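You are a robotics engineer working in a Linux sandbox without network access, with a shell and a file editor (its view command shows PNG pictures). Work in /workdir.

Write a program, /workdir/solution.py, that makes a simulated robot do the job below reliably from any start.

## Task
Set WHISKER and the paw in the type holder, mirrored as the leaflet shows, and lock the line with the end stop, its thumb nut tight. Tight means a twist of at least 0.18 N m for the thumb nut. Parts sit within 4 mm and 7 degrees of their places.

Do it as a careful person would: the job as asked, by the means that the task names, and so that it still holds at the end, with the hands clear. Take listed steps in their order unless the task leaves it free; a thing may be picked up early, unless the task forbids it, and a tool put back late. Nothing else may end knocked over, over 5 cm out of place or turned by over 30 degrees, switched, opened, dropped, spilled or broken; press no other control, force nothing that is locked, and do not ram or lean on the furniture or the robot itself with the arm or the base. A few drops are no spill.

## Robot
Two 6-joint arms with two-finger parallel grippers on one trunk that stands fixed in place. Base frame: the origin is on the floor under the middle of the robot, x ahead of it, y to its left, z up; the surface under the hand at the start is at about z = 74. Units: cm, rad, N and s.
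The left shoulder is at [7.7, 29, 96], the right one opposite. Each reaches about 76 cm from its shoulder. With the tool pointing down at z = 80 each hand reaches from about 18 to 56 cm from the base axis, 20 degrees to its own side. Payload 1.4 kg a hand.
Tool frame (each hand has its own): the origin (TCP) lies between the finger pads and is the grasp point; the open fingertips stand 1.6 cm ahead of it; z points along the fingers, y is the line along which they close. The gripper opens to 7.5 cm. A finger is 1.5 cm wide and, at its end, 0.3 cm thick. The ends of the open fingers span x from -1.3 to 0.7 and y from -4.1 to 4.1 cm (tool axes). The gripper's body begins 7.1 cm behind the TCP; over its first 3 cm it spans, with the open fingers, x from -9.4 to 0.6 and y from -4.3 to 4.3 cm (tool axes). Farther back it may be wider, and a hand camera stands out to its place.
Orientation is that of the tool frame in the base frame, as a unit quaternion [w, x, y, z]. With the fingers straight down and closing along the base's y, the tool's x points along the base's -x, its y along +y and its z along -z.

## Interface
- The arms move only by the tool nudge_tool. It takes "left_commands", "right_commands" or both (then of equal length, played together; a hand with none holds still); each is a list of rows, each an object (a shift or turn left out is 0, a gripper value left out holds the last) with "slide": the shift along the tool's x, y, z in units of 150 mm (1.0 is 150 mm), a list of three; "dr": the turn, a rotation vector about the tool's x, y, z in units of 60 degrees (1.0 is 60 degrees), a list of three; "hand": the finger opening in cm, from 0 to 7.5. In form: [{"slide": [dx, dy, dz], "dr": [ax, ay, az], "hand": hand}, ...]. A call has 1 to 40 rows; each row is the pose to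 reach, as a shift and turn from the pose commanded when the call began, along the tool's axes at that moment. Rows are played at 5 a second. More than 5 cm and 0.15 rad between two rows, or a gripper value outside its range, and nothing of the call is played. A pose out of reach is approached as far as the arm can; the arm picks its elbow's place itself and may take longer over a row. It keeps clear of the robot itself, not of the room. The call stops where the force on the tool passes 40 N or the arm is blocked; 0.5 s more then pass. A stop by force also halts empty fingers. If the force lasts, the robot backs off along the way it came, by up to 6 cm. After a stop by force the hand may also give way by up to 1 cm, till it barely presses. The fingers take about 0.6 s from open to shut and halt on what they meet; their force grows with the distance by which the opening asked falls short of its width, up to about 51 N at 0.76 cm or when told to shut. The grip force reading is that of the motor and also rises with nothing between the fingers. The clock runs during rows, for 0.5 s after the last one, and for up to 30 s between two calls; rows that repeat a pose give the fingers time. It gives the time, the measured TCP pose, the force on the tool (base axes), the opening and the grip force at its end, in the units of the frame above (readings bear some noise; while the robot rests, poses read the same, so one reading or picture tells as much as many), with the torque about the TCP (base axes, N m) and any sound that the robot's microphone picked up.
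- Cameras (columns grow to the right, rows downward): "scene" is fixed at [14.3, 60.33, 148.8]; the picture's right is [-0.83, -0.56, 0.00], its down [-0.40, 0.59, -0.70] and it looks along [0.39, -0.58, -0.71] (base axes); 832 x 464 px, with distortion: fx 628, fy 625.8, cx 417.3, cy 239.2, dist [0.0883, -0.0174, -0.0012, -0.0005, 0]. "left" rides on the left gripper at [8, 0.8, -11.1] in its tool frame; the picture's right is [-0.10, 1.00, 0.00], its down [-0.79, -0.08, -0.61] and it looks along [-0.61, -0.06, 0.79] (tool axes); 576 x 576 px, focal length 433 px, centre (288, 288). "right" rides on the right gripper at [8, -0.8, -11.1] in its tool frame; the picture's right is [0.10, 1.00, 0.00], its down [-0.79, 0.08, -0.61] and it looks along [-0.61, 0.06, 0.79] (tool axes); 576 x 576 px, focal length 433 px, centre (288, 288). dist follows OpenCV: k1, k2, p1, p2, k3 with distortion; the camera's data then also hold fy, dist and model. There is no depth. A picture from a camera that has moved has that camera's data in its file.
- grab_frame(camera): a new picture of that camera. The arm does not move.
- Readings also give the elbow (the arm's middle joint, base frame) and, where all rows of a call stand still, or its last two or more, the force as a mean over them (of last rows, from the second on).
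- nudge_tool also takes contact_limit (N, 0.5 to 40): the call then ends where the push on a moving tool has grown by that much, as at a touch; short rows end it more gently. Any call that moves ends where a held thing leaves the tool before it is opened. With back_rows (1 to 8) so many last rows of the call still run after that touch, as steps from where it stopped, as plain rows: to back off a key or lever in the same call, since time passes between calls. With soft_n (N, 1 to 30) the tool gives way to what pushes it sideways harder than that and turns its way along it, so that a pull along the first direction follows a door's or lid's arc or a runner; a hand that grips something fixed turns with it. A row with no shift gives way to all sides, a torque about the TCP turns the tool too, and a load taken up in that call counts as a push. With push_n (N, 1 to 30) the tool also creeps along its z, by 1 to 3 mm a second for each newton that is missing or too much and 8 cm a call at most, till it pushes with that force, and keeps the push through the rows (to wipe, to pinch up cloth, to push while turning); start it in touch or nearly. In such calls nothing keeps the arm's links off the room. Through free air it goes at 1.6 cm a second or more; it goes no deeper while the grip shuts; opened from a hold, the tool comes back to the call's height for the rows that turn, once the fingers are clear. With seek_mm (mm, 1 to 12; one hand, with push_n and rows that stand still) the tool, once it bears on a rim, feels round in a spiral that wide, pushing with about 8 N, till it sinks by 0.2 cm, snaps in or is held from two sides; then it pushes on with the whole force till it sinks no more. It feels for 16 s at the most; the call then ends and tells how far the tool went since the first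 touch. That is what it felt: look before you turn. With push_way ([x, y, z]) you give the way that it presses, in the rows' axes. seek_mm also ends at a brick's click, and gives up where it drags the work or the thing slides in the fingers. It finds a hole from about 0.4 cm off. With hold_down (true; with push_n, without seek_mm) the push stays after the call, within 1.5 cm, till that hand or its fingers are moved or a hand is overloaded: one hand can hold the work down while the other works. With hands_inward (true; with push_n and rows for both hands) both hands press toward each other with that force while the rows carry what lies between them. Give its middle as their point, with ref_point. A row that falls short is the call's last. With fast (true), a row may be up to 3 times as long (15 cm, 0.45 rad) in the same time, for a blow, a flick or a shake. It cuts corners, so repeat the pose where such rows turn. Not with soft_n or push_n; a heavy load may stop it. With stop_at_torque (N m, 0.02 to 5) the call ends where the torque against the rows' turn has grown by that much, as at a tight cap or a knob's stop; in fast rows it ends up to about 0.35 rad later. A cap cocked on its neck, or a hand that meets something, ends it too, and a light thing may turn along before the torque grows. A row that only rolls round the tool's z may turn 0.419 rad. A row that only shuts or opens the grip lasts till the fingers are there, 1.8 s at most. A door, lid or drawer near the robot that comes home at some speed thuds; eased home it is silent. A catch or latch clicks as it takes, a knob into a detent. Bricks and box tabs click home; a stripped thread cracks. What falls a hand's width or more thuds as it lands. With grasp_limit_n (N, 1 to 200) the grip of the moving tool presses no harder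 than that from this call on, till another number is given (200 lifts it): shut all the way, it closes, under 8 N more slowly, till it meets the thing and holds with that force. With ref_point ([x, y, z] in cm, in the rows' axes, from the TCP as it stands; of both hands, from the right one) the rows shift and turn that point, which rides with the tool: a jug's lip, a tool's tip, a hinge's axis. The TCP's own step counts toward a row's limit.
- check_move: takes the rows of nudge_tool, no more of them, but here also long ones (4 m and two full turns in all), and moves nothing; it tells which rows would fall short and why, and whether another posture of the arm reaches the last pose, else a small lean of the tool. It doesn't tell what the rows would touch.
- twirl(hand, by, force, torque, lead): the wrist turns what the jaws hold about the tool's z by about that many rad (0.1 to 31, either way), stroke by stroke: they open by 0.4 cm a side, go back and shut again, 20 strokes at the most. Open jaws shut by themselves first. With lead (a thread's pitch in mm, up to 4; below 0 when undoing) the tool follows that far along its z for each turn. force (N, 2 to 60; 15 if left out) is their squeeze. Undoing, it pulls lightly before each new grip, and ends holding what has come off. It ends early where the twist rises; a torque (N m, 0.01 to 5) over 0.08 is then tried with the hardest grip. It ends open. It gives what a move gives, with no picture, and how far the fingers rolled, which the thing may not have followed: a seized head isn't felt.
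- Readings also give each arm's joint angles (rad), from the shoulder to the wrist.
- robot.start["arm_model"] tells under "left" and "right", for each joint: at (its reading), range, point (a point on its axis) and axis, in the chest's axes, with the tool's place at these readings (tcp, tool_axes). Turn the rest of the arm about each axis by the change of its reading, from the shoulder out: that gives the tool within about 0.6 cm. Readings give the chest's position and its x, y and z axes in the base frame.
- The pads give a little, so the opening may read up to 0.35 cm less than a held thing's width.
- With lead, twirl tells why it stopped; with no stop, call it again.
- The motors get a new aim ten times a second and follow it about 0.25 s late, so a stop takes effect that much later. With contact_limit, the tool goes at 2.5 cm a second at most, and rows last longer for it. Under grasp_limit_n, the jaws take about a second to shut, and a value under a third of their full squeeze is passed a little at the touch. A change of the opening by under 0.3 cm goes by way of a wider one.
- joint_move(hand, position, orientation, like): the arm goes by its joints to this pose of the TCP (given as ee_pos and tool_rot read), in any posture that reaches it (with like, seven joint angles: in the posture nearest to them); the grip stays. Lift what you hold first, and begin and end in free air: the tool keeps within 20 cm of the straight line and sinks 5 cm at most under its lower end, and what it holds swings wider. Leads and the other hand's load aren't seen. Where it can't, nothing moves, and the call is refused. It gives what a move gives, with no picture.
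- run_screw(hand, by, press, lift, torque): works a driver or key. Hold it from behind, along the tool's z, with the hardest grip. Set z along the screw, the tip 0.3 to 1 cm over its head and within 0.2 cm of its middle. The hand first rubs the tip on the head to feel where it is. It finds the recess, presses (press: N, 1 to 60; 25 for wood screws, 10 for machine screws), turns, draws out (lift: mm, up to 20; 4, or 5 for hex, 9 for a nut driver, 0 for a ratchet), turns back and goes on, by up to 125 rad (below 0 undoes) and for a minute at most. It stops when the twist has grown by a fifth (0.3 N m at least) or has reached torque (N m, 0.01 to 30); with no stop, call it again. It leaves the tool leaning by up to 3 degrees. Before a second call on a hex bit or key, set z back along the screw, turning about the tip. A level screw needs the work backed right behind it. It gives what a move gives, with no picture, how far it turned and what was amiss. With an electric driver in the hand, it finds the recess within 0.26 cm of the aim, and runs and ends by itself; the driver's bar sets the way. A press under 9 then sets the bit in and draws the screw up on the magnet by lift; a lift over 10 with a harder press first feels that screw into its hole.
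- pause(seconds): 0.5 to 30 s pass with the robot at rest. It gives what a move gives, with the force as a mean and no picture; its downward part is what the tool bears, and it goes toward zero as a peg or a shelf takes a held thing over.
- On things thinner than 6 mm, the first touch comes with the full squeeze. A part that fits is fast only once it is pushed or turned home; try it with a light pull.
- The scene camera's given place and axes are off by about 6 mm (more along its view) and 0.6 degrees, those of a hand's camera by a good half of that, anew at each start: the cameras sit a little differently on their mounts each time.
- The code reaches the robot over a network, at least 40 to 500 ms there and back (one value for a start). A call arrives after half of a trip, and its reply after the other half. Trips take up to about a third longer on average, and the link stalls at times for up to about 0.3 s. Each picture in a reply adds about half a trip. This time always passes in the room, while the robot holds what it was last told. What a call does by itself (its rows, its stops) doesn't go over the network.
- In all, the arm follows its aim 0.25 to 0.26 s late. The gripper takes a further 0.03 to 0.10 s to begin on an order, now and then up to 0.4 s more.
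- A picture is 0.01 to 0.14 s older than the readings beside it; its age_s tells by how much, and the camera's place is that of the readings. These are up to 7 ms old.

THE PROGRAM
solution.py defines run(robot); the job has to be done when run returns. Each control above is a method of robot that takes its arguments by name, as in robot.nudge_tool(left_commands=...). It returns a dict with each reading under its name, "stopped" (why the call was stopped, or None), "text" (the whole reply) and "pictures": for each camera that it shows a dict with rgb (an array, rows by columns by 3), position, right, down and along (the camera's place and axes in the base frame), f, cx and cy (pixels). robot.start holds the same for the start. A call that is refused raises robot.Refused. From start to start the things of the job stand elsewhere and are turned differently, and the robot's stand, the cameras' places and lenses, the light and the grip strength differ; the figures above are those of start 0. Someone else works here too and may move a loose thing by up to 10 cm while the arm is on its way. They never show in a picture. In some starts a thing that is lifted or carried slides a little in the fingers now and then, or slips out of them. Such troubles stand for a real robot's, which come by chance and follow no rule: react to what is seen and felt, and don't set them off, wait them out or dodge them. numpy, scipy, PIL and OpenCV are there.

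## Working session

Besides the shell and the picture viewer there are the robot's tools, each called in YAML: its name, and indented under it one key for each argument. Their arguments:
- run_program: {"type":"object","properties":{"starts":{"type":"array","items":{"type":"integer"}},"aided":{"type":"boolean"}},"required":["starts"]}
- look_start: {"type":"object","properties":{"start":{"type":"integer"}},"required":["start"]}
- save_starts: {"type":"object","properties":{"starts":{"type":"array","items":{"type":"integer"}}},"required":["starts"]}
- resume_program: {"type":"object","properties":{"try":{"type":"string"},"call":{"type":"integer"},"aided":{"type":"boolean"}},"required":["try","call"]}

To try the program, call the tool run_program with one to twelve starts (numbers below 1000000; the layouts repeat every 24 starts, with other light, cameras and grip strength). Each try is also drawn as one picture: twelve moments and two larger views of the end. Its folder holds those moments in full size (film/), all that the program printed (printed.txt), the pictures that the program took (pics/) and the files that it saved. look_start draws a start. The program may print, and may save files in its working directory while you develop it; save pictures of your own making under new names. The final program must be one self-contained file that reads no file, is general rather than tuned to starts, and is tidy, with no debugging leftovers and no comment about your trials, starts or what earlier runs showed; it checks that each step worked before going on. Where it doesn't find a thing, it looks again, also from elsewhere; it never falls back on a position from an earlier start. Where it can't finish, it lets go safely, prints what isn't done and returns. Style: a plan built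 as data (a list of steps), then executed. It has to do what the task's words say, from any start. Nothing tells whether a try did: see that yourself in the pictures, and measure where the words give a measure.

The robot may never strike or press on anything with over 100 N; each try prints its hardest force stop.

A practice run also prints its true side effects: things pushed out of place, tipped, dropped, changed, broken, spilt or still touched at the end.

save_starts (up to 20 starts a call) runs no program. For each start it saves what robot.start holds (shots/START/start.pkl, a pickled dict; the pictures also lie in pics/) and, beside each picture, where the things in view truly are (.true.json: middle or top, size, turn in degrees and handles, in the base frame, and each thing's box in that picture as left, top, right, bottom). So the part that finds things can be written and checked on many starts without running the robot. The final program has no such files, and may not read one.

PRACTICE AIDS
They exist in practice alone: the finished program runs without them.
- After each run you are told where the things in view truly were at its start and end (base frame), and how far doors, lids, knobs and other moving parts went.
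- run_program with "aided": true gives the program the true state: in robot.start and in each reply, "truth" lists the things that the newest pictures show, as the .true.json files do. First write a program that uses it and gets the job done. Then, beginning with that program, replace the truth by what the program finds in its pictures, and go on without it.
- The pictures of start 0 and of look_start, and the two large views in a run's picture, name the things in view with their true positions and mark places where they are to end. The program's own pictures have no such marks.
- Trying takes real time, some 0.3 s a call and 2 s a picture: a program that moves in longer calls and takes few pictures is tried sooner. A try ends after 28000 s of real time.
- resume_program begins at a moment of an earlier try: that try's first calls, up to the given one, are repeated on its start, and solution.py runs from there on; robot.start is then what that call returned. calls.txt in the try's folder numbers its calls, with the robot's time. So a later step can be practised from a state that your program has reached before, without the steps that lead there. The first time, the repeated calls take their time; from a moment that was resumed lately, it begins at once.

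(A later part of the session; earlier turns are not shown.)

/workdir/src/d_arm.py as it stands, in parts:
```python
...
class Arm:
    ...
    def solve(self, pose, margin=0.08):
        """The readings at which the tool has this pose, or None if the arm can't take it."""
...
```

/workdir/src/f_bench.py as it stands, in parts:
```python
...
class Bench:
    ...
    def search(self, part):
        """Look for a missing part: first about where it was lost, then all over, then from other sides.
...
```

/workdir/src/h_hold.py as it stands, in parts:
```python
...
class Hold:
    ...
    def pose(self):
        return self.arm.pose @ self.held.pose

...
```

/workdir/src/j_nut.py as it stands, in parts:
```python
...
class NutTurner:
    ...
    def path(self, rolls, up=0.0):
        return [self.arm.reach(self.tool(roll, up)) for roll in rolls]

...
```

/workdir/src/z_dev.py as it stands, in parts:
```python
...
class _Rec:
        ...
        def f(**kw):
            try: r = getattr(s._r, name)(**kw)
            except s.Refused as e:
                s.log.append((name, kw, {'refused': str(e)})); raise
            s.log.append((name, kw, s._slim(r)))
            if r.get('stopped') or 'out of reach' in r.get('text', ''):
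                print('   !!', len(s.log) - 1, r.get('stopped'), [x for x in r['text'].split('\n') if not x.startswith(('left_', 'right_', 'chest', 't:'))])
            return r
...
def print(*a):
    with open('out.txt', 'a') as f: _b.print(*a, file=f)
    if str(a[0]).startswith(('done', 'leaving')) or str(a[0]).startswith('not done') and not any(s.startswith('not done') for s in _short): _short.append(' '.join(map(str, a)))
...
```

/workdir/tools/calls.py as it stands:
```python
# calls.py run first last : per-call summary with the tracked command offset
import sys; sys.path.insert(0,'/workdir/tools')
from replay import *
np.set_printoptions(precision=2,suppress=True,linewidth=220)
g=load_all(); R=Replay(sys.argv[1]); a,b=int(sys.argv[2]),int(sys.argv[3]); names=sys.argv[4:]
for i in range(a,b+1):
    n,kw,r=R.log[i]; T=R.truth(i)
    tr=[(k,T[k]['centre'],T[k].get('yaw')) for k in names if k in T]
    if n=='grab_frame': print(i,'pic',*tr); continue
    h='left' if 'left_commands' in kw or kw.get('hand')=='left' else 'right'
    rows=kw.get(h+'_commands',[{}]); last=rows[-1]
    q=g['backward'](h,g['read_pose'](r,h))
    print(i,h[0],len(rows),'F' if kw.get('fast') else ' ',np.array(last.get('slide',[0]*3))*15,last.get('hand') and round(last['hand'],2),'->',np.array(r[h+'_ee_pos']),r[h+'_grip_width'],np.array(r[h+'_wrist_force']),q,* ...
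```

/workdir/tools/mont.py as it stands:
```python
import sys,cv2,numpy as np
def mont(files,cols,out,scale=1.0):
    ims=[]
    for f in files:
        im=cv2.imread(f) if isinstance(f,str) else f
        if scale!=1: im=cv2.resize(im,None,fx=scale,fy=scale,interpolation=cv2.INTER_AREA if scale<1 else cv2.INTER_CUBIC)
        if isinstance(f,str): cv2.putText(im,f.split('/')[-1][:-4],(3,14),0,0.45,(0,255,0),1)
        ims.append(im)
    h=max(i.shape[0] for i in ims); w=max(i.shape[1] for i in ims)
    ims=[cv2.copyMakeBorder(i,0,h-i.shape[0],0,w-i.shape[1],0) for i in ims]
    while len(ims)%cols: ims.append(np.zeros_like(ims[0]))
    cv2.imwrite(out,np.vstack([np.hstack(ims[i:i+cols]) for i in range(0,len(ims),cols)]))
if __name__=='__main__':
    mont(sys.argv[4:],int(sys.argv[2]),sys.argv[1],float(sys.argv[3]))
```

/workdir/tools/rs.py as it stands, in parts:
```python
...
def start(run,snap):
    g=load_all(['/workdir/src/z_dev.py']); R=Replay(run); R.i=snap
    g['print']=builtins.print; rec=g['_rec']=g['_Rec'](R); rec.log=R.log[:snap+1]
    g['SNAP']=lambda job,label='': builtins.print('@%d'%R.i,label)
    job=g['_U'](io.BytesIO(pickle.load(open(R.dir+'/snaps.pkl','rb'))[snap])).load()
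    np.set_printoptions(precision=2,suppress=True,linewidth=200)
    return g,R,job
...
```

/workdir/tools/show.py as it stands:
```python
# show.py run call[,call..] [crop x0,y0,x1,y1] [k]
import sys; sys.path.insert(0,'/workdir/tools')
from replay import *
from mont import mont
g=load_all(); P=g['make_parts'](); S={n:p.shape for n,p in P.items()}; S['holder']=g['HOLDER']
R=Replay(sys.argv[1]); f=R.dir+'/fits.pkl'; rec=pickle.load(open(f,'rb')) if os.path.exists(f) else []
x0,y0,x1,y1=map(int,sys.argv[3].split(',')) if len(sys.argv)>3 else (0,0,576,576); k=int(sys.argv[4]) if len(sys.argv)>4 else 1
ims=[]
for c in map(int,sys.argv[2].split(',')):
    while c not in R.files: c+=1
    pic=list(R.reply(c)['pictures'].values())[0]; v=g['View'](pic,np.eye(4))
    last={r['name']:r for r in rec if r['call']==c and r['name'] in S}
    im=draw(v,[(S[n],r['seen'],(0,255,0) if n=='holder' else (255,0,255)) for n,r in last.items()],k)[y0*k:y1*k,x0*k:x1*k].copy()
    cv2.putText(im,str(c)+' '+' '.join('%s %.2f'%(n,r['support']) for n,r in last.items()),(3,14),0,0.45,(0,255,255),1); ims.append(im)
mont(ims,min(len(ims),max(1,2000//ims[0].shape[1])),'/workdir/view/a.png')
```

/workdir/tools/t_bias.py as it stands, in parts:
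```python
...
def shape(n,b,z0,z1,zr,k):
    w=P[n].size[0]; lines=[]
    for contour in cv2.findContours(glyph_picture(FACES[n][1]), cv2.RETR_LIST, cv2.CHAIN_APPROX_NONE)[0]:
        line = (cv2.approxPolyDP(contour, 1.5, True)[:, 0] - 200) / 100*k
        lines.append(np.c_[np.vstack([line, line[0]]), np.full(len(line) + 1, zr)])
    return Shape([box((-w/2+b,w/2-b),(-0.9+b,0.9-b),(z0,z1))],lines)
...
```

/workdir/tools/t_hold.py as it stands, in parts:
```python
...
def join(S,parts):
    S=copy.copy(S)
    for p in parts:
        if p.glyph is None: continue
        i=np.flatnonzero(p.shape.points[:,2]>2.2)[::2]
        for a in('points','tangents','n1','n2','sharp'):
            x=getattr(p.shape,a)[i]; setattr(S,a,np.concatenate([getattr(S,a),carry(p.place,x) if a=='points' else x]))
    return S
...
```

```bash
cd /workdir; sed -n 293,312p runs/044_start73/out.txt | cut -c1-200; python3 tools/calls.py 044_start73 508 530 | cut -c1-150; python3 tools/show.py 044_start73 512,514,518,520,524,527 60,100,500,400 1
```

```text
   hold 0.94 0.62 [ 0.01  0.   -0.01] 0.0 | holder 0.81 2.8 [-0.03 -0.01 -0.02] | at [-0.23  0.46  1.53] [ 1.  -0.4  0.1] 
   hold 0.90 0.62 [-0.  0.  0.] 0.1 | holder 0.84 3.5 [-0.41  0.08  0.04] | at [0.51 0.06 2.16] [-0.  -0.1 -0.2] 
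   hold 0.92 0.62 [ 0.  0. -0.] 0.0 | holder 0.85 2.8 [ 0.05 -0.05  0.01] | at [0.09 0.02 2.13] [-0.2  0.  -0.1] 
   hold 0.94 0.62 [-0.02  0.   -0.  ] 0.6 | holder 0.83 2.9 [ 0.19 -0.01  0.01] | at [0.01 0.03 0.73] [-0.1  0.3  0.1] 
   hold 0.95 0.62 [-0.02 -0.   -0.  ] 0.7 | holder 0.84 2.9 [ 0.03 -0.01 -0.02] | at [-0.01  0.06  0.74] [-0.1  0.1  0. ] 
  SET thumb nut 0.91 0.81 [0.08 0.06 0.12] [-0.45  0.38 -0.  ] 
@636 tighten the thumb nut t=1248
  nut 0.93 [0.08 0.58 0.09] [0.08 0.58 0.09] {}
  nut 0.94 [-0.09 -0.13 -0.03] [-0.09 -0.13 -0.03] {}
  nut 0.94 [ 0.03  0.35 -0.06] [-0.11 -0.08 -0.09] {}
  nut 0.94 [ 0.04  0.29 -0.05] [-0.12 -0.05 -0.14] {}
  nut 0.94 [-0.01  0.16 -0.05] [-0.3  -0.14 -0.18] {}
  nut 0.93 [-0.01  0.2  -0.05] [-0.36 -0.05 -0.23] {}
  nut 0.94 [-0.01  0.42 -0.11] [-0.5  -0.08 -0.34] {}
  nut 0.93 [-0.04  0.17  0.01] [-0.49 -0.08 -0.34] {}
  nut 0.92 [ 0.    0.16 -0.1 ] [-0.54 -0.13 -0.44] {}
  nut 0.93 [-0.04  0.23 -0.08] [-0.49 -0.02 -0.52] {}
  nut 0.94 [-0.03  0.36 -0.05] [-0.56  0.11 -0.56] {}
  nut 0.95 [-0.12  0.22 -0.03] [-0.85  0.08 -0.59] {}
    twist 0.09 [0.1, 0.05, 0.03] [-0.4, -0.5, 10.6] 2.53
508 l 11 F [-0.07  0.06 -1.63] None -> [31.12 -1.87 77.83] 2.62 [ 1.2 -1.1 -1.2] [0.84 0.75 1.61 0.7  1.62 0.85] 
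509 l 2   [-0.4  -0.03 -4.34] None -> [31.05 -1.69 81.16] 2.62 [-0.4 -0.4 -3.2] [0.84 0.69 1.57 0.81 1.62 0.84] 
510 pic
511 l 15   [-16.63  33.88   0.7 ] None -> [47.76 32.08 83.04] 2.62 [-7.7 -0.3 -0.4] [-0.05  0.73  1.41  0.89  1.62  0.21] 
512 pic
513 l 10 F [-0.05  0.14  0.62] None -> [47.61 32.32 81.87] 2.62 [-0.9 -0.5 -0.1] [-0.06  0.76  1.42  0.87  1.61  0.18] 
514 pic
515 l 10 F [ 0.03 -0.18  0.95] None -> [47.57 32.08 80.33] 2.62 [ 2.8  0.2 -0.9] [-0.05  0.78  1.44  0.83  1.62  0.19] 
516 pic
517 l 9 F [-0.01  0.05 -0.1 ] None -> [47.42 32.15 80.58] 2.62 [ 0.2 -0.7 -2. ] [-0.05  0.77  1.45  0.82  1.62  0.19] 
518 pic
519 l 14 F [0.1  0.04 1.51] None -> [47.95 32.29 80.11] 2.62 [4.6 0.3 2.8] [-0.06  0.77  1.46  0.78  1.62  0.18] 
520 pic
521 l 13 F [0.24 0.16 0.02] None -> [47.89 32.35 80.1 ] 2.62 [-0.1  0.   1. ] [-0.06  0.77  1.47  0.78  1.62  0.18] 
522 pic
523 l 14 F [0.26 0.12 0.01] None -> [47.8  32.4  80.14] 2.62 [-1.  -0.3  1. ] [-0.06  0.75  1.5   0.75  1.62  0.18] 
524 pic
525 l 40 F [ 0.13 -0.49  1.9 ] None -> [48.08 32.03 79.88] 2.62 [-8.2  0.5  7.3] [-0.04  0.8   1.42  0.82  1.64  0.2 ] 
526 l 28 F [-0.52  0.9  -1.81] None -> [48.   32.39 80.1 ] 2.62 [-4.  -1.4  1. ] [-0.06  0.77  1.47  0.77  1.6   0.18] 
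527 l 13 F [ 0.01 -0.57 -0.02] None -> [48.03 32.22 80.12] 2.62 [-1.2  0.1  1.4] [-0.06  0.77  1.47  0.78  1.61  0.18] 
528 pic
529 l 10 F [-0.67 -0.2  -1.62] None -> [47.97 32.19 80.7 ] 2.62 [-2.6 -0.3 -1.3] [-0.06  0.76  1.45  0.8   1.61  0.18] 
530 l 9 F [0.53 0.16 0.06] None -> [47.75 32.17 80.54] 2.62 [ 2.6  0.5 -0.7] [-0.05  0.77  1.45  0.81  1.62  0.19] 
```

View /workdir/view/a.png

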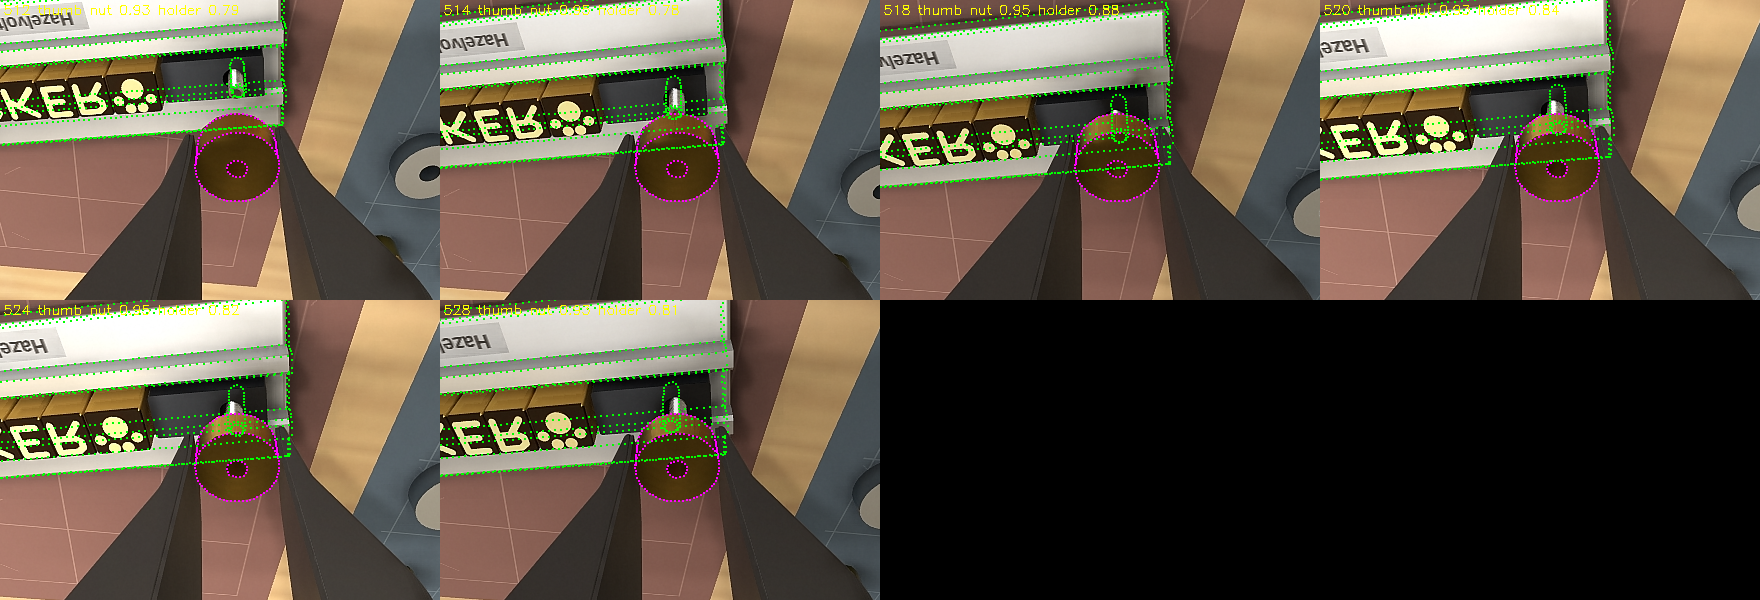

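```bash
cd /workdir; python3 - <<'E'
import glob,re
for d in sorted(glob.glob('runs/0[34]*/out.txt')):
    cur=None; n={}
    for l in open(d):
        m=re.match(r'@\d+ (set the \w+|put the thumb|tighten)',l)
        if m: cur=m.group(1).split()[-1]
        if '| at' in l: n[cur]=n.get(cur,0)+1
    if 'thumb' in n and len(n)>5: print(d[5:-8],' '.join('%s:%d'%(k[:3],v) for k,v in n.items()))
E
sed -n 1,204p src/c_view.py
```

```text
035_start48 W:6 H:9 I:6 S:6 K:7 E:6 R:6 paw:6 end:5 thu:5
035_start49 W:7 H:6 I:6 S:6 K:7 E:6 R:6 paw:6 end:6 thu:11
036_start53 W:6 H:6 I:7 S:6 K:6 E:6 R:7 paw:8 end:7 thu:8
036_start54 W:10 H:9 I:6 S:6 K:6 E:7 R:8 paw:6 end:5 thu:24
036_start56 W:9 H:8 I:10 S:7 K:6 E:9 R:15 paw:6 end:6 thu:7
036_start59 W:6 H:6 I:6 S:6 K:6 E:7 R:8 paw:6 end:5 thu:8
039_start50 W:6 H:6 I:8 S:6 K:6 E:12 R:11 paw:10 end:42 thu:6
039_start57 W:10 H:8 I:10 S:10 K:12 E:6 R:6 paw:6 end:6 thu:13
040_start60 W:10 H:7 I:8 S:12 K:10 E:6 R:9 paw:8 end:7 thu:8
040_start61 W:7 H:6 I:6 S:8 K:6 E:8 R:6 paw:6 end:5 thu:9
040_start62 W:6 H:6 I:7 S:6 K:7 E:6 R:6 paw:6 end:5 thu:12
040_start63 W:8 H:6 I:6 S:6 K:7 E:9 R:8 paw:6 end:5 thu:7
040_start65 W:6 H:6 I:6 S:6 K:6 E:6 R:6 paw:6 end:5 thu:7
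041_start64 W:6 H:7 I:6 S:6 K:8 E:7 R:6 paw:6 end:5 thu:5
041_start66 W:9 H:10 I:11 S:9 K:9 E:9 R:6 paw:6 end:5 thu:8
041_start67 W:9 H:6 I:7 S:9 K:6 E:7 R:8 paw:12 end:8 thu:5
041_start68 W:8 H:9 I:7 S:8 K:6 E:9 R:9 paw:10 end:15 thu:16
041_start69 W:7 H:7 I:11 S:9 K:6 E:6 R:6 paw:8 end:5 thu:8
041_start70 W:7 H:8 I:6 S:6 K:6 E:7 R:6 paw:8 end:8 thu:13
041_start71 W:12 H:6 I:9 S:6 K:7 E:6 R:12 paw:8 end:5 thu:6
041_start72 W:7 H:6 I:16 S:8 K:8 E:6 R:6 paw:9 end:7 thu:7
044_start73 W:6 H:6 I:6 S:6 K:6 E:11 R:6 paw:8 end:5 thu:40
044_start75 W:6 H:6 I:6 S:10 K:7 E:6 R:7 paw:8 end:6 thu:23
044_start76 W:7 H:7 I:6 S:7 K:9 E:9 R:9 paw:9 end:14 thu:9
044_start77 W:6 H:6 I:7 S:6 K:6 E:8 R:6 paw:6 end:7 thu:11
044_start78 W:6 H:6 I:6 S:8 K:6 E:6 R:8 paw:6 end:13 thu:5
044_start79 W:7 H:11 I:8 S:6 K:7 E:6 R:7 paw:7 end:7 thu:6
044_start80 W:8 H:6 I:6 S:8 K:6 E:8 R:6 paw:6 end:5 thu:7
044_start81 W:9 H:9 I:6 S:6 K:9 E:9 R:6 paw:8 end:5 thu:5
044_start82 W:6 H:6 I:10 S:9 K:7 E:6 R:6 paw:6 end:5 thu:7

# ---------------------------------------------------------------------------------- pictures

@dataclass
class Fit:
    """Where a thing was found, the share of its edges that is in view and of those that the picture bears
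    out, the covariance of what the picture alone tells (shift and turn about the shape's middle) and, of
    the holder, how well its ends and its label show."""
    pose: np.ndarray
    support: float = 0.0
    shown: float = 0.0
    cov: np.ndarray = None
    marks: float = 0.0

    @property
    def merit(self):
        return self.support + 0.04 * self.marks

    @property
    def sure(self):
        """Whether this is the holder: the fainter its edges, the better its marks have to show."""
        needed = np.interp(self.support, [0.35, 0.42, 0.5, 0.55, 0.75], [3.2, 2.45, 2.05, 1.45, 1.0], left=np.inf)
        return self.marks > needed and self.shown > 0.15

    def follow(self, new, shape, drift):
        """Weigh this against a newer fit, the thing having drifted by about so much in between."""
        middle = shift(*shape.middle)
        change = to_vector(inverse(self.pose @ middle) @ new.pose @ middle)
        prior = self.cov + np.diag(drift) ** 2
        weight = np.linalg.inv(prior + new.cov)
        if change @ weight @ change > 25:
            return new
        gain = prior @ weight
        pose = self.pose @ middle @ from_vector(gain @ change) @ inverse(middle)
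        return Fit(pose, new.support, new.shown, prior - gain @ prior, new.marks)


class View:
    """An undistorted picture, the pose of its camera and the mask of what the own hand hides."""

    def __init__(self, picture, pose=None):
        rgb = picture["rgb"]
        self.matrix = np.array([[picture["f"], 0, picture["cx"] - 0.5],
                                [0, picture.get("fy", picture["f"]), picture["cy"] - 0.5], [0, 0, 1]])
        if picture.get("dist") is not None:
            rgb = cv2.undistort(rgb, self.matrix, np.asarray(picture["dist"], float))
        self.rgb = rgb.astype(np.float32)
        self.tone = cv2.GaussianBlur(np.log(self.rgb + 20), (0, 0), 0.6)
        self.pose = self.given_pose(picture) if pose is None else pose
        self.free = np.ones(rgb.shape[:2], np.uint8)

    @staticmethod
    def given_pose(picture):
        pose = shift(*picture["position"])
        u, _, v = np.linalg.svd(np.c_[picture["right"], picture["down"], picture["along"]])
        pose[:3, :3] = u @ v
        return pose

    def pixels(self, points):
        p = carry(inverse(self.pose), points) @ self.matrix.T
        return p[..., :2] / np.maximum(p[..., 2:], 1e-3)

    def cover(self, points, margin=3):
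        """Mask the convex solid with these corners."""
        outline = [cv2.convexHull(np.round(self.pixels(points)).astype(np.int32))]
        cv2.fillPoly(self.free, outline, 0)
        cv2.polylines(self.free, outline, True, 0, 2 * margin)

    @staticmethod
    def sample(image, pixels, mode=cv2.INTER_LINEAR):
        pixels = pixels.astype(np.float32)
        out = cv2.remap(image, pixels.reshape(len(pixels), -1, 2), None, mode)
        return out.reshape(pixels.shape[:-1] + image.shape[2:])

    def shows(self, pixels):
        return self.sample(self.free, pixels, cv2.INTER_NEAREST) > 0

    def plan(self, pose, xs, ys):
        """The colours on a grid in the x-y plane of the pose, and where they are valid."""
        x, y = np.meshgrid(xs, ys)
        pixels = self.pixels(carry(pose, np.dstack([x, y, np.zeros_like(x)])))
        return self.sample(self.rgb, pixels), self.shows(pixels)

    def edges(self, shape, pose, index):
        """Where these edge points are in the picture, and which way their edges run there."""
        points = carry(pose, shape.points[index])
        pixels = self.pixels(points)
        along = self.pixels(points + 0.01 * shape.tangents[index] @ pose[:3, :3].T) - pixels
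        return pixels, along / (np.linalg.norm(along, axis=1, keepdims=True) + 1e-9)

    @cached_property
    def edge_maps(self):
        """For eight directions: how clearly an edge runs that way near each pixel."""
        gx, gy = (cv2.Sobel(self.tone, -1, *d, scale=1 / 8) for d in ((1, 0), (0, 1)))
        contrast = np.array([np.linalg.norm(gy * np.cos(a) - gx * np.sin(a), axis=2)
                             for a in np.arange(8, dtype=np.float32) * np.pi / 8])
        strength = (contrast - np.roll(contrast, 4, axis=0)) / (contrast + 0.08) * self.free
        return np.pad(ndimage.gaussian_filter(strength, (0, 1.2, 1.2))[:, 1:-1, 1:-1], ((0, 0), (1, 1), (1, 1)))

    def slide(self, shape, pose, slides):
        """Shift the shape by each of the slides; gives how well its edges show at best, and its pose there."""
        index = shape.seen_from(carry(inverse(pose), self.pose[:3, 3]))[::2]
        along = self.edges(shape, pose, index)[1]
        at = np.rint(self.pixels(carry(pose, shape.points[index]) + slides[:, None])).astype(int)
        at = np.clip(at, 0, np.array(self.free.shape[::-1]) - 1)
        ways = np.rint(np.arctan2(along[:, 1], along[:, 0]) * 8 / np.pi).astype(int) % 8
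        scores = self.edge_maps[ways, at[..., 1], at[..., 0]].mean(1)
        return scores.max(), shift(*slides[scores.argmax()]) @ pose

    def scan(self, shape, poses, slides):
        """The best that sliding gives from any of these poses."""
        return max((self.slide(shape, pose, slides) for pose in poses), key=lambda result: result[0])[1]

    def edge_profiles(self, shape, pose, reach, others):
        """For the visible edge points: the picture's contrast at half pixels across each edge, and how
        far the point goes across it with a small shift and turn of the shape about its middle."""
        index = shape.seen_from(carry(inverse(pose), self.pose[:3, 3]))
        possible = len(index)
        points = carry(pose, shape.points[index])
        clear = self.shows(self.pixels(points)) if possible else np.zeros(0, bool)
        for other, place in others:
            back = inverse(place)
            clear &= ~other.hides(carry(back, points), carry(back, self.pose[:3, 3]))
        index, points = index[clear], points[clear]
        if len(index) < 12:
            return None
        pixels, along = self.edges(shape, pose, index)
        across = along[:, ::-1] * [1, -1]
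        slope = np.stack([np.sum((self.pixels(points + 0.01 * axis) - pixels) * across, 1) * 100
                          for axis in pose[:3, :3].T], 1)
        jacobian = np.c_[slope, np.cross(shape.points[index] - shape.middle, slope)]
        steps = np.arange(-2 * reach - 1, 2 * reach + 2) / 2
        line = pixels[:, None] + steps[:, None] * across[:, None]
        tone = sum(self.sample(self.tone, line + k * along[:, None]) for k in (-1.0, 0.0, 1.0)) / 3
        contrast = np.linalg.norm(tone[:, 2:] - tone[:, :-2], axis=2)
        valid = self.shows(line)
        contrast[~(valid[:, 2:] & valid[:, :-2])] = 0
        return contrast, jacobian, len(index) / possible

    def fit(self, shape, pose, spread, others=(), reach=8):
        """Lay the shape's edges on those of the picture. spread: how unsure the first guess is, as
        shifts along and turns about the shape's axes."""
        spread = np.asarray(spread, float)
        start = pose

        def moved(vector):
            return start @ shift(*shape.middle) @ from_vector(vector) @ shift(*-shape.middle)

        vector = np.zeros(6)
        if reach > 2:
            found = self.edge_profiles(shape, pose, reach, others)
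            if found is None:
                return Fit(pose)
            vector = self.search(*found[:2], spread, reach)
        for _ in range(3):
            found = self.edge_profiles(shape, moved(vector), 3, others)
            if found is None:
                return Fit(pose)
            contrast, jacobian, shown = found
            peaks, weights = self.peaks(contrast)
            change, rows = np.zeros(6), np.arange(len(peaks))
            for scale in (1.2, 0.9, 0.7, 0.6):
                misses = peaks - (jacobian @ change)[:, None]
                likely = weights / (1 + (misses / scale) ** 2) ** 2
                best = likely.argmax(1)
                weighted = jacobian.T * likely[rows, best]
                change = np.linalg.solve(weighted @ jacobian + np.diag(spread ** -2),
                                         weighted @ peaks[rows, best] - vector / spread ** 2)
            vector = vector + change
        hits = (np.abs(misses[rows, best]) < 0.9) * weights[rows, best]
        cov = np.linalg.inv(weighted @ jacobian / 6 + np.diag([0.1] * 3 + [10.0] * 3))
        return Fit(moved(vector), float(hits.mean()), shown, cov)

    @staticmethod
    def search(contrast, jacobian, spread, reach):
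        """Narrowing random searches for the small move that puts the most contrast under the edges."""
        rng = np.random.default_rng(0)
        keep = rng.permutation(len(contrast))[:250]
        contrast, jacobian = contrast[keep], jacobian[keep]
        strength = contrast / (contrast + 0.08)
        strength -= ndimage.gaussian_filter1d(strength, 8, axis=1, mode="nearest")
        tables = [np.pad(ndimage.gaussian_filter1d(strength, blur, axis=1), ((0, 0), (1, 1)))
                  for blur in (3.0, 2.5, 2.0, 1.5, 1.0, 0.7)]
        rows, results = np.arange(len(keep)), []
        for _ in range(1 + reach // 7):
            mean, cov = np.zeros(6), np.diag(spread ** 2)
            for table in tables:
                tries = rng.multivariate_normal(mean, cov, 1000)
                columns = np.clip(np.rint(2 * (tries @ jacobian.T + reach)).astype(int) + 1, 0, table.shape[1] - 1)
                score = table[rows, columns].mean(1) - 0.001 * np.sum((tries / spread) ** 2, 1)
                best = tries[np.argsort(-score)[:30]]
                mean, cov = best[:8].mean(0), 1.3 * np.cov(best.T) + np.diag((0.02 * spread) ** 2)
            results.append((score.max(), mean))
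        return max(results, key=lambda result: result[0])[1]

    @staticmethod
    def peaks(contrast):
        """The offsets in pixels and the weights of the contrast's maxima; elsewhere the weight is 0."""
        a, b, c = contrast[:, :-2], contrast[:, 1:-1], contrast[:, 2:]
        top = (b > a) & (b >= c) & (a > 0) & (c > 0)
        fine = np.where(top, 0.5 * (a - c) / np.minimum(a - 2 * b + c, -1e-9), 0)
        offsets = (np.arange(b.shape[1]) - (b.shape[1] - 1) / 2 + fine) / 2
        return offsets, top * b ** 2 / (b ** 2 + 0.04 ** 2)
```

```bash
cd /workdir; grep -l seek_mm -r exp runs/*/solution.py tools src 2>/dev/null | head; ls exp; cat src/z_dev.py; cat tools/rs.py; cat tools/build.py
```

```text
runs/022_start21/solution.py
creep.py
decay.py
dither.py
dither2.py
dither3.py
drag.py
drop.py
drop2.py
first.py
job0.py
nut1.py
nut2.py
probe.py
res.py
second.py
survey.py
third.py


import pickle as _pickle, traceback as _tb
class _Rec:
    def __init__(s, robot):
        s._r = robot; s.start = robot.start; s.Refused = robot.Refused; s.log = [('start', {}, s._slim(robot.start))]
    @staticmethod
    def _slim(r):
        r = dict(r)
        if 'pictures' in r: r['pictures'] = {c: {k: v for k, v in p.items() if k != 'rgb'} for c, p in r['pictures'].items()}
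        return r
    def __getattr__(s, name):
        def f(**kw):
            try: r = getattr(s._r, name)(**kw)
            except s.Refused as e:
                s.log.append((name, kw, {'refused': str(e)})); raise
            s.log.append((name, kw, s._slim(r)))
            if r.get('stopped') or 'out of reach' in r.get('text', ''):
                print('   !!', len(s.log) - 1, r.get('stopped'), [x for x in r['text'].split('\n') if not x.startswith(('left_', 'right_', 'chest', 't:'))])
            return r
        return f
def TRUE(part, off):
    try: log = _rec.log
    except NameError: return ''
    T = {}
    for _, _, r in log[-3:]:
        for t in r.get('truth') or []: T[t['name']] = t
    n = part.name if part.glyph is None else f'brass {part.name.lower()} type'
    if n not in T or 'type holder' not in T: return ''
    h, t = T['type holder'], T[n]
    p = carry(inverse(flat(*h['centre'][:2], h['yaw'] * DEG) @ part.place), t['centre']) - [0, 0, (RELIEF if part.glyph is not None else part.size[2]) / 2]
    return f'| err {off[:3] - p}'
class _P(_pickle.Pickler):
    def persistent_id(s, o):
        if o is _rec: return 'robot'
        if o is HOLDER: return 'HOLDER'
        if isinstance(o, type) and globals().get(o.__name__) is o: return o.__name__
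        if isinstance(o, dict) and 'rgb' in o: return 'none'
class _U(_pickle.Unpickler):
    def persistent_load(s, k): return _rec if k == 'robot' else None if k == 'none' else globals()[k]
_snaps = {}
def SNAP(job, label=''):
    import io
    try: n = len(_rec.log) - 1 + (RESUME[1] if RESUME else 0)
    except NameError: return
    b = io.BytesIO(); _P(b).dump(job); _snaps[n] = b.getvalue(); print('@%d' % n, label, 't=%.0f' % max(l[2].get('t', 0) for l in _rec.log[-5:]))
def LOAD():
    import io
    return _U(io.BytesIO(_pickle.load(open('/workdir/runs/%s/snaps.pkl' % RESUME[0], 'rb'))[RESUME[1]])).load()
def TRUTH(*names):
    T = {}
    for _, _, r in _rec.log[-3:]:
        for t in r.get('truth') or []: T[t['name']] = t
    return {n: (T[n]['centre'], T[n].get('yaw')) for n in names if n in T}
RESUME = globals().get('RESUME')
if RESUME: Job.__init__ = lambda self, robot: self.__dict__.update(LOAD().__dict__)
import builtins as _b, time as _time
_short = []
def print(*a):
    with open('out.txt', 'a') as f: _b.print(*a, file=f)
    if str(a[0]).startswith(('done', 'leaving')) or str(a[0]).startswith('not done') and not any(s.startswith('not done') for s in _short): _short.append(' '.join(map(str, a)))
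class _Bug(BaseException): pass
def TROUBLE(t):
    print('SETBACK'); _short.append('%d %s' % (len(_rec.log) - 1 + (RESUME[1] if RESUME else 0), t))
    if not isinstance(t, Setback): raise _Bug()
_fits = {}
_fit0, _look0 = View.fit, Arm.look
def _look(s):
    v = _look0(s); v.call = len(_rec.log) - 1; return v
def _fit(s, shape, pose, *a, **k):
    f = _fit0(s, shape, pose, *a, **k); C = inverse(s.pose)
    name = _names.get(len(shape.points), 'holder' if len(shape.planes) > 4 else '?')
    if hasattr(s, 'call'): _fits[s.call, name] = dict(call=s.call, name=name, cam=s.pose.copy(), guess=C @ pose, seen=C @ f.pose, support=f.support, shown=f.shown, cov=f.cov, eye=s.arm.eye, opening=s.arm.opening, hand=s.arm.hand)
    return f
_names = {len(p.shape.points): n for n, p in make_parts().items()}
View.fit, Arm.look = _fit, _look
_run = run
def run(robot):
    global _rec
    _rec = _Rec(robot)
    np.set_printoptions(precision=2, suppress=True, linewidth=200)
    try: _run(_rec)
    except (Exception, _Bug): print(_tb.format_exc()); _short.append(_tb.format_exc()[-1200:])
    finally: _b.print('; '.join(_short)); _pickle.dump(list(_fits.values()), open('fits.pkl', 'wb')); _pickle.dump(_rec.log, open('log.pkl', 'wb')); _pickle.dump(_snaps, open('snaps.pkl', 'wb'))
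# rs.py RUN SNAP [last]: replay the present source on a recorded try, from a snapshot
import sys,io; sys.path.insert(0,'/workdir/tools')
from replay import *
import builtins
def start(run,snap):
    g=load_all(['/workdir/src/z_dev.py']); R=Replay(run); R.i=snap
    g['print']=builtins.print; rec=g['_rec']=g['_Rec'](R); rec.log=R.log[:snap+1]
    g['SNAP']=lambda job,label='': builtins.print('@%d'%R.i,label)
    job=g['_U'](io.BytesIO(pickle.load(open(R.dir+'/snaps.pkl','rb'))[snap])).load()
    np.set_printoptions(precision=2,suppress=True,linewidth=200)
    return g,R,job
def go(g,job):
    try: list(g['itertools'].dropwhile(job.attempt,g['PLAN']))
    except Diverged as e: print('DIVERGED',e)
if __name__=='__main__':
    g,R,job=start(sys.argv[1],int(sys.argv[2]))
    if len(sys.argv)>3: R.log=R.log[:int(sys.argv[3])+1]
    go(g,job)
import sys,glob
# usage: build.py final | build.py dev [extra files]
mode=sys.argv[1]; files=sorted(f for f in glob.glob('/workdir/src/[a-y]_*.py'))
if mode!='final': files+=sys.argv[2:]+['/workdir/src/z_dev.py']
s=''.join(l for f in files for l in open(f) if mode!='final' or not l.rstrip().endswith('#D')); compile(s,'solution','exec'); open('/workdir/solution.py','w').write(s); print(len(s.split('\n')),'lines')
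```

```bash
cd /workdir; cat > tools/t_line.py <<'E'
import sys,io,re; sys.path.insert(0,'/workdir/tools')
from rs import *
import copy
def run(name):
    snaps=[int(m.group(1)) for l in open(f'/workdir/runs/{name}/out.txt') for m in [re.match(r'@(\d+) (put the thumb|tighten)',l)] if m]
    last=[int(m.group(1)) for l in open(f'/workdir/runs/{name}/out.txt') for m in [re.match(r'@(\d+) tighten',l)] if m][0]
    g,R,job=start(name,snaps[0]); R.log=R.log[:last+1]
    g['print']=lambda *a:None; g['SNAP']=lambda *a:None
    carry,inverse,shift=g['carry'],g['inverse'],g['shift']
    def lined(bench):
        s=copy.copy(bench.landmark); parts=[(p,p.place) for p in bench.fitted if p.glyph is not None][-4:]
        for nm in ('points','tangents','n1','n2','sharp'):
            add=[]
            for p,pl in parts:
                k=p.shape.points[:,2]>2.25; v=getattr(p.shape,nm)[k]
                add.append(carry(pl,v) if nm=='points' else v)
            setattr(s,nm,np.concatenate([getattr(s,nm)]+add))
        return s
    f0=g['Hold'].follow_holder; out=[]
    def fh(s,view,others,doubt):
        fit=f0(s,view,others,doubt)
        new=view.fit(lined(s.bench),fit.pose,[0.2,0.05,0.1,0.01,0.01,0.01],others,reach=8)
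        o=[g['offset'](inverse(f.pose)@s.pose,s.place)[:3] for f in (fit,new)]
        stud=[carry(f.pose,[-7.61,0,4]) for f in (fit,new)]
        out.append((R.i,*o,*[np.linalg.solve(fit.pose[:3,:3],x) for x in stud],fit.support,new.support))
        return fit
    g['Hold'].follow_holder=fh
    try: list(g['itertools'].dropwhile(job.attempt,g['PLAN']))
    except Diverged as e: pass
    return out
if __name__=='__main__':
  for name in sys.argv[1:]:
    out=run(name); print(name)
    for o in out: print(o[0],'old',o[1],'new',o[2],'%.2f %.2f'%o[5:])
E
python3 tools/t_line.py 044_start73 044_start75 2>&1 | tail -70
```

```text
044_start73
514 old [-0.08  0.16  3.21] new [-0.02  0.22  2.86] 0.78 0.68
516 old [0.16 0.01 1.66] new [0.06 0.01 1.65] 0.86 0.69
518 old [ 0.15 -0.12  1.94] new [-0.16 -0.12  1.92] 0.88 0.72
520 old [0.12 0.45 1.48] new [-0.03  0.55  1.19] 0.84 0.69
522 old [0.07 0.43 1.48] new [0.3  0.42 1.48] 0.84 0.65
524 old [0.04 0.38 1.55] new [-0.26  0.39  1.52] 0.82 0.68
528 old [-0.14  0.55  1.52] new [0.06 0.69 1.16] 0.81 0.69
531 old [0.08 0.25 1.86] new [0.   0.25 1.86] 0.86 0.69
533 old [ 0.04 -0.04  2.12] new [-0.05 -0.03  2.11] 0.87 0.71
535 old [-0.56 -0.14  2.16] new [-0.39 -0.08  1.92] 0.82 0.69
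537 old [-0.07 -0.02  1.94] new [-0.37 -0.02  1.92] 0.86 0.72
539 old [-0.01  0.23  1.51] new [0.38 0.24 1.49] 0.86 0.66
541 old [-0.09  0.22  1.55] new [-0.39  0.21  1.53] 0.85 0.72
543 old [-0.33  0.16  1.56] new [-0.62  0.15  1.57] 0.84 0.69
547 old [-0.13  0.54  1.48] new [-0.42  0.53  1.48] 0.87 0.69
550 old [0.12 0.07 2.02] new [0.05 0.16 1.68] 0.86 0.70
552 old [0.43 0.24 1.49] new [0.12 0.24 1.47] 0.85 0.71
554 old [0.41 0.21 1.58] new [0.33 0.21 1.58] 0.83 0.70
556 old [0.22 0.14 1.59] new [-0.06  0.14  1.57] 0.84 0.69
560 old [0.37 0.72 1.51] new [0.3  0.87 1.14] 0.87 0.69
591 old [-0.25 -0.26  2.8 ] new [-0.09 -0.14  2.36] 0.78 0.71
593 old [-0.21 -0.02  2.85] new [-0.04  0.06  2.48] 0.79 0.69
595 old [-0.21  0.07  2.14] new [-0.04  0.16  1.8 ] 0.82 0.71
597 old [-0.08 -0.02  1.54] new [0.09 0.09 1.2 ] 0.83 0.70
599 old [0.28 0.04 1.5 ] new [0.08 0.13 1.23] 0.87 0.69
601 old [-0.07  0.07  1.49] new [0.1  0.16 1.19] 0.81 0.71
605 old [-0.13  0.25  1.51] new [0.05 0.39 1.14] 0.83 0.70
608 old [ 0.2  -0.22  1.9 ] new [ 0.03 -0.15  1.62] 0.85 0.68
610 old [-0.55 -0.31  2.13] new [-0.52 -0.29  2.02] 0.81 0.73
612 old [-0.31  0.08  1.94] new [-0.12  0.19  1.58] 0.84 0.72
614 old [-0.51  0.21  1.51] new [-0.33  0.35  1.13] 0.82 0.69
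616 old [-0.18  0.21  1.53] new [-0.5   0.2   1.53] 0.86 0.72
618 old [-0.45  0.22  1.55] new [-0.25  0.38  1.15] 0.79 0.69
622 old [-0.24  0.47  1.51] new [-0.06  0.61  1.14] 0.81 0.69
625 old [0.51 0.06 2.16] new [0.36 0.17 1.8 ] 0.84 0.69
627 old [0.08 0.03 2.11] new [-0.1   0.13  1.8 ] 0.85 0.67
629 old [0.   0.03 0.73] new [-0.3   0.02  0.74] 0.83 0.67
631 old [-0.01  0.06  0.75] new [-0.3   0.05  0.77] 0.84 0.67
044_start75
446 old [-0.22 -0.24  3.15] new [-0.12 -0.23  3.07] 0.80 0.71
448 old [0.32 0.28 2.14] new [0.23 0.38 1.81] 0.85 0.70
450 old [-0.34 -0.19  1.83] new [-0.24 -0.2   1.77] 0.77 0.70
452 old [ 0.02 -0.15  1.94] new [ 0.08 -0.14  1.87] 0.79 0.70
454 old [-0.03  0.02  1.67] new [-0.02  0.02  1.64] 0.78 0.69
456 old [-0.03  0.05  1.64] new [-0.    0.05  1.62] 0.79 0.68
458 old [-0.04  0.05  1.65] new [0.02 0.04 1.61] 0.78 0.71
462 old [0.42 0.27 1.67] new [0.33 0.28 1.64] 0.80 0.69
465 old [-0.28 -0.1   1.9 ] new [-0.21 -0.12  1.88] 0.76 0.70
467 old [-0.33  0.25  1.6 ] new [-0.58  0.25  1.59] 0.78 0.65
469 old [-0.31  0.23  1.62] new [-0.59  0.21  1.64] 0.83 0.68
471 old [-0.3   0.22  1.65] new [-0.57  0.21  1.64] 0.83 0.67
475 old [-0.23  0.39  1.58] new [-0.49  0.37  1.59] 0.82 0.66
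478 old [-0.09 -0.12  2.05] new [-0.02 -0.09  1.92] 0.79 0.71
480 old [ 0.53 -0.23  2.05] new [ 0.39 -0.08  1.64] 0.85 0.73
482 old [-0.3  -0.12  2.02] new [-0.23 -0.12  1.98] 0.79 0.71
484 old [0.73 0.01 2.09] new [0.65 0.01 2.09] 0.82 0.69
486 old [0.51 0.18 1.62] new [0.41 0.33 1.22] 0.82 0.74
488 old [0.43 0.2  1.66] new [0.32 0.22 1.61] 0.83 0.68
490 old [-0.16  0.11  1.65] new [-0.12  0.11  1.63] 0.78 0.69
494 old [0.04 0.05 0.78] new [-0.05  0.05  0.76] 0.77 0.61
496 old [0.   0.07 0.85] new [-0.27  0.07  0.82] 0.80 0.65
```

```bash
cd /workdir; python3 - <<'E'
import glob,re
import numpy as np
for d in sorted(glob.glob('runs/0[34]*/out.txt')):
    cur=None; s=[]
    for l in open(d):
        m=re.match(r'@\d+ (set the \w+|put the thumb|tighten)',l)
        if m: cur=m.group(1).split()[-1]
        m=re.search(r'\| at \[([^\]]*)\]',l)
        if m and cur=='thumb':
            x,y,z=map(float,m.group(1).split())
            if z<2.45: s.append(('^' if z>1.75 else 'o' if z>0.98 else 'IN')+'%d,%d'%(round(x*10),round(y*10)))
    if s: print(d[5:-8],*s)
E
```

```text
035_start48 ^-1,0 IN-2,0 IN0,0
035_start49 ^0,2 ^0,-2 o2,3 o1,2 o0,2 o2,2 ^-3,0 IN-1,2 IN-2,1
036_start53 ^4,-1 ^0,2 o-1,0 o-1,0 o-1,0 IN-2,0 IN-2,0
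036_start54 ^-1,2 ^0,-1 o2,3 o2,2 o1,2 o2,4 ^-2,0 o-1,3 o-2,2 o-2,2 o-2,3 ^3,1 o4,0 o4,0 o4,1 o4,3 ^-1,0 IN1,0 IN0,0
036_start56 ^0,2 o0,0 o1,-2 IN0,-1 IN-1,-1
036_start59 ^-1,2 o-1,1 o-2,0 o-1,0 IN-1,-2 IN-1,-2
039_start50 ^0,-1 o0,1 IN0,0 IN0,0
039_start57 ^1,2 o3,0 o3,0 o3,0 o4,0 ^-2,-2 o-2,0 o-2,0 o-1,0 IN0,-1 IN0,-1
040_start60 ^-2,1 o4,0 o4,0 o2,0 IN2,0 IN2,0
040_start61 ^3,1 ^-3,0 ^4,0 ^0,-1 IN0,1 IN0,0
040_start62 ^-1,-2 o0,0 o0,0 o-1,0 o0,0 ^-2,-2 o-3,0 o-2,0 IN-1,0 IN0,1
040_start63 ^-4,1 ^-1,1 o0,1 o2,1 IN1,1 IN1,1
040_start65 ^-1,1 o2,1 o1,-1 IN0,0 IN0,-1
041_start64 ^1,-1 IN0,-1 IN0,-2
041_start66 ^-2,1 o-3,1 o-2,1 o-1,0 IN2,-1 IN1,-1
041_start67 ^0,0 IN1,-2 IN1,-2
041_start68 ^-1,-3 o0,0 ^1,-4 ^2,1 o-2,3 o-2,2 o2,3 o-2,5 ^0,-3 ^-4,-2 ^0,-1 ^-4,-1 IN-1,1 IN0,1
041_start69 ^-1,1 o-1,1 o0,1 o0,1 IN0,-2 IN0,-2
041_start70 ^0,0 o0,0 o-1,0 o-1,0 o2,0 ^-4,-1 o-2,-1 o-2,-1 o-4,-1 IN0,1 IN-1,1
041_start71 ^1,1 IN1,-2 IN1,-1
041_start72 ^0,-3 ^4,-2 ^1,-2 IN-1,2 IN-2,4
043_start72 ^0,-4 ^2,1 o0,-1 o-2,1 IN0,0 IN0,0
044_start73 o2,0 ^1,-1 o1,5 o1,4 o0,4 o-1,6 ^0,2 ^0,0 ^-6,-1 ^-1,0 o0,2 o-1,2 o-3,2 o-1,5 ^1,0 o4,2 o4,2 o2,2 o4,7 ^-1,0 o-1,0 o3,0 o0,1 o-1,2 ^2,-2 ^-6,-3 ^-3,0 o-5,2 o-2,2 o-4,2 o-2,5 ^5,1 ^1,0 IN0,0 IN0,1
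044_start75 ^3,3 ^-3,-2 ^0,-2 o0,0 o0,0 o0,0 o4,3 ^-2,-1 o-3,2 o-3,2 o-3,2 o-2,4 ^-1,-1 ^5,-2 ^-3,-1 ^7,0 o5,2 o4,2 o-1,1 IN0,0 IN0,1
044_start76 ^4,-4 ^1,0 o0,0 IN0,0 IN1,0
044_start77 ^5,-1 ^2,4 o3,-1 o6,0 ^5,-1 o2,0 o1,0 o0,-1 IN5,0 IN4,0
044_start78 ^1,1 IN-2,0 IN-3,0
044_start79 ^2,2 ^1,-1 IN2,0 IN2,0
044_start80 ^2,1 ^-2,2 ^0,-2 IN0,-2 IN0,-2
044_start81 ^-1,2 ^1,0 IN1,-1 IN2,-1
044_start82 ^6,6 ^-1,-1 o0,2 o0,1 IN-1,-1 IN0,-1
```

```bash
cd /workdir; grep -n -B7 -A1 "SETBACK" runs/044_start79/out.txt | cut -c1-330
```

```text
1-@0 look the bench over t=0
2-   no holder 0.73 3.11 1.00
3-vote 0.55 mat [31.75 65.25 -8.   36.5 ] missing []
4-@27 set the W type t=44
5-@27 fetch W t=44
6-course strain 14.2 -> 0.0 cost 1.8 [49. +27.5j 40.3+25.j  35.3+22.j ] yaw -1 14 span 43 []
7-set the W type: the holder isn't where it was
8:SETBACK
9-@30 set the W type t=72
--
66-   hold 0.92 0.50 [-0. -0. -0.] 0.2 | holder 0.75 4.2 [ 0.09 -0.03 -0.01] | at [-0.08  0.03  0.07] [-0.1  3.2  0.1] 
67-  SET H 0.91 0.72 [-0.1   0.01 -0.01] [-0.28  0.69 -0.16] 
68-@170 set the I type t=306
69-@170 fetch I t=306
70-route I 28.3 n 212 left tilt 42 skew -15 q 105 [66.93  4.88] [56.39  7.23]
71-  near I 0.07 1.00 [ 0.88 -1.75 -0.76] -7.4 z 73.24
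72-set the I type: the I isn't where it was
73:SETBACK
74-@172 set the I type t=311
--
160-   hold 0.81 0.54 [-0.04 -0.    0.04] 0.2 | holder 0.66 2.9 [ 0.09 -0.02  0.03] | at [ 0.09 -0.    0.02] [-0.1  1.9  0.2] 
161-  SET E 0.91 0.64 [ 0.01 -0.02 -0.07] [ 0.14 -0.19  0.47] 
162-@355 set the R type t=619
163-@355 fetch R t=619
164-route R 6.7 n 26 left tilt 0 skew 0 q -90 [32.22 42.61] [38.49 17.17]
165-  near R 0.00 0.00 [0. 0. 0.] 0.0 z 74.00
166-set the R type: the R isn't where it was
167:SETBACK
168-@357 set the R type t=624
--
185-   hold 0.86 0.60 [ 0.06  0.01 -0.05] 0.2 | holder 0.66 2.8 [-0.03 -0.07  0.  ] | at [-1.14  0.14  1.74] [ 0.3  0.3 -0. ] 
186-   hold 0.83 0.60 [ 0.03 -0.01 -0.02] 0.2 | holder 0.68 2.6 [-0.07  0.07 -0.01] | at [-1.04  0.01  1.56] [ 0. -0.  0.] 
187-   hold 0.82 0.61 [ 0.   -0.01 -0.02] 0.5 | holder 0.63 2.7 [-0.06 -0.03  0.05] | at [-0.77 -0.    0.37] [-0.  -0.2  0. ] 
188-   hold 0.83 0.50 [ 0.03 -0.01 -0.03] 0.2 | holder 0.62 3.4 [0.01 0.09 0.01] | at [-0.88 -0.   -0.02] [ 0.1  0.  -0. ] 
189-   hold 0.91 0.50 [ 0.02 -0.   -0.02] 0.0 | holder 0.66 2.6 [0.13 0.02 0.02] | at [-0.19  0.   -0.05] [0.2 2.5 0.1] 
190-   !! 408 None ["left hand out of reach, approached as far as the arm can: row 1 (row 1: the arm can't take that pose from this posture; short by 0.0 cm and 0.052 rad)", "left joints allow a turn about the tool's z of: [2.094, -2.094]"]
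191-set the R type: the left arm fell short of a pose
192:SETBACK
193-@408 set the R type t=713
194-  put 0.6 [ 0.21  0.01 -0.42]
195-  put 1.2 [ 0.17 -0.01 -0.88]
196-  near R 0.31 1.00 [ 0.82  0.25 -0.4 ] -4.1 z 72.78
197-set the R type: the R isn't where it was
198:SETBACK
199-@423 set the R type t=740
--
212-   hold 0.94 0.64 [ 0.02 -0.02 -0.04] 1.5
213-  put 0.6 [0.12 0.06 1.3 ]
214-  near paw 0.85 1.00 [0.26 0.02 0.1 ] 0.3 z 75.54
215-@467 fetch paw t=824
216-route paw 0.4 n 0 left tilt 0 skew 0 q 0 [36.92 -2.34] True
217-  near paw 0.20 1.00 [-1.59  1.33  1.11] -3.9 z 75.11
218-set the paw type: the paw isn't where it was
219:SETBACK
220-@470 set the paw type t=840
--
230-   hold 0.93 0.53 [-0.02 -0.01  0.03] 0.3 | holder 0.62 2.7 [-0.05 -0.06 -0.  ] | at [-0.72  0.04  1.62] [ 0.2 -0.2  0.1] 
231-   hold 0.95 0.52 [-0.01  0.    0.01] 0.1 | holder 0.63 2.8 [ 0.05 -0.   -0.03] | at [-1.03 -0.04  1.66] [-0.1 -0.1 -0. ] 
232-   hold 0.95 0.53 [-0.03  0.    0.02] 0.4 | holder 0.61 2.8 [ 0.   -0.   -0.04] | at [-0.87 -0.02  0.32] [ 0.2 -0.1  0. ] 
233-   hold 0.94 0.50 [-0.02 -0.    0.02] 0.3 | holder 0.63 2.8 [ 0.01 -0.05 -0.06] | at [-0.85 -0.03  0.22] [-0.1  0.   0.1] 
234-   hold 0.90 0.49 [-0.01  0.01  0.  ] 0.3 | holder 0.64 2.7 [ 0.04  0.13 -0.06] | at [-0.09 -0.03  0.2 ] [0.  2.4 0.2] 
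235-   !! 502 None ["left hand out of reach, approached as far as the arm can: row 1 (row 1: the arm can't take that pose from this posture; short by 0.0 cm and 0.052 rad)", "left joints allow a turn about the tool's z of: [2.094, -2.094]"]
236-set the paw type: the left arm fell short of a pose
237:SETBACK
238-@502 set the paw type t=902
239-  put 0.6 [ 0.13 -0.09 -0.37]
240-  put 1.2 [ 0.12  0.04 -0.64]
241-  near paw 0.17 1.00 [-0.28 -1.27  0.13] 0.5 z 73.56
242-set the paw type: the paw isn't where it was
243:SETBACK
244-@517 set the paw type t=928
--
258-   hold 0.82 0.53 [ 0.01 -0.01 -0.03] 0.3 | holder 0.59 2.7 [-0.16 -0.05  0.04] | at [ 0.08 -0.04  4.51] [-0.3  0.4  0.2] 
259-   hold 0.74 0.53 [-0.02 -0.    0.05] 0.2 | holder 0.59 2.7 [-0.02 -0.05  0.02] | at [0.04 0.11 3.5 ] [ 0.2 -0.2  0.3] 
260-   hold 0.83 0.53 [-0.02 -0.01  0.02] 0.3 | holder 0.55 2.7 [-0.01 -0.05 -0.02] | at [0.08 0.04 2.31] [0.3 0.2 0.1] 
261-   hold 0.90 0.54 [ 0.25 -0.01  0.1 ] 14.8 UNMOVED 0.38 | holder 0.56 2.7 [ 0.02  0.03 -0.02] | at [0.18 0.04 1.71] [ -1.1 -14.5   0.8] 
262-   hold 0.79 0.63 [-0.05 -0.    0.46] 1.9 UNMOVED 0.62 | holder 0.52 2.7 [-0.08  0.01  0.01] | at [0.11 0.01 0.85] [-0.2 -0.8 -0.3] 
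263-   hold 0.74 0.62 [-0.02  0.02  0.22] 1.0 | holder 0.57 2.7 [ 0.02  0.   -0.05] | at [ 0.11 -0.    0.88] [-0.5 -0.5 -0.2] 
264-set the end stop over the stud: the end stop sticks on its way down
265:SETBACK
266-@562 set the end stop over the stud t=1007
```

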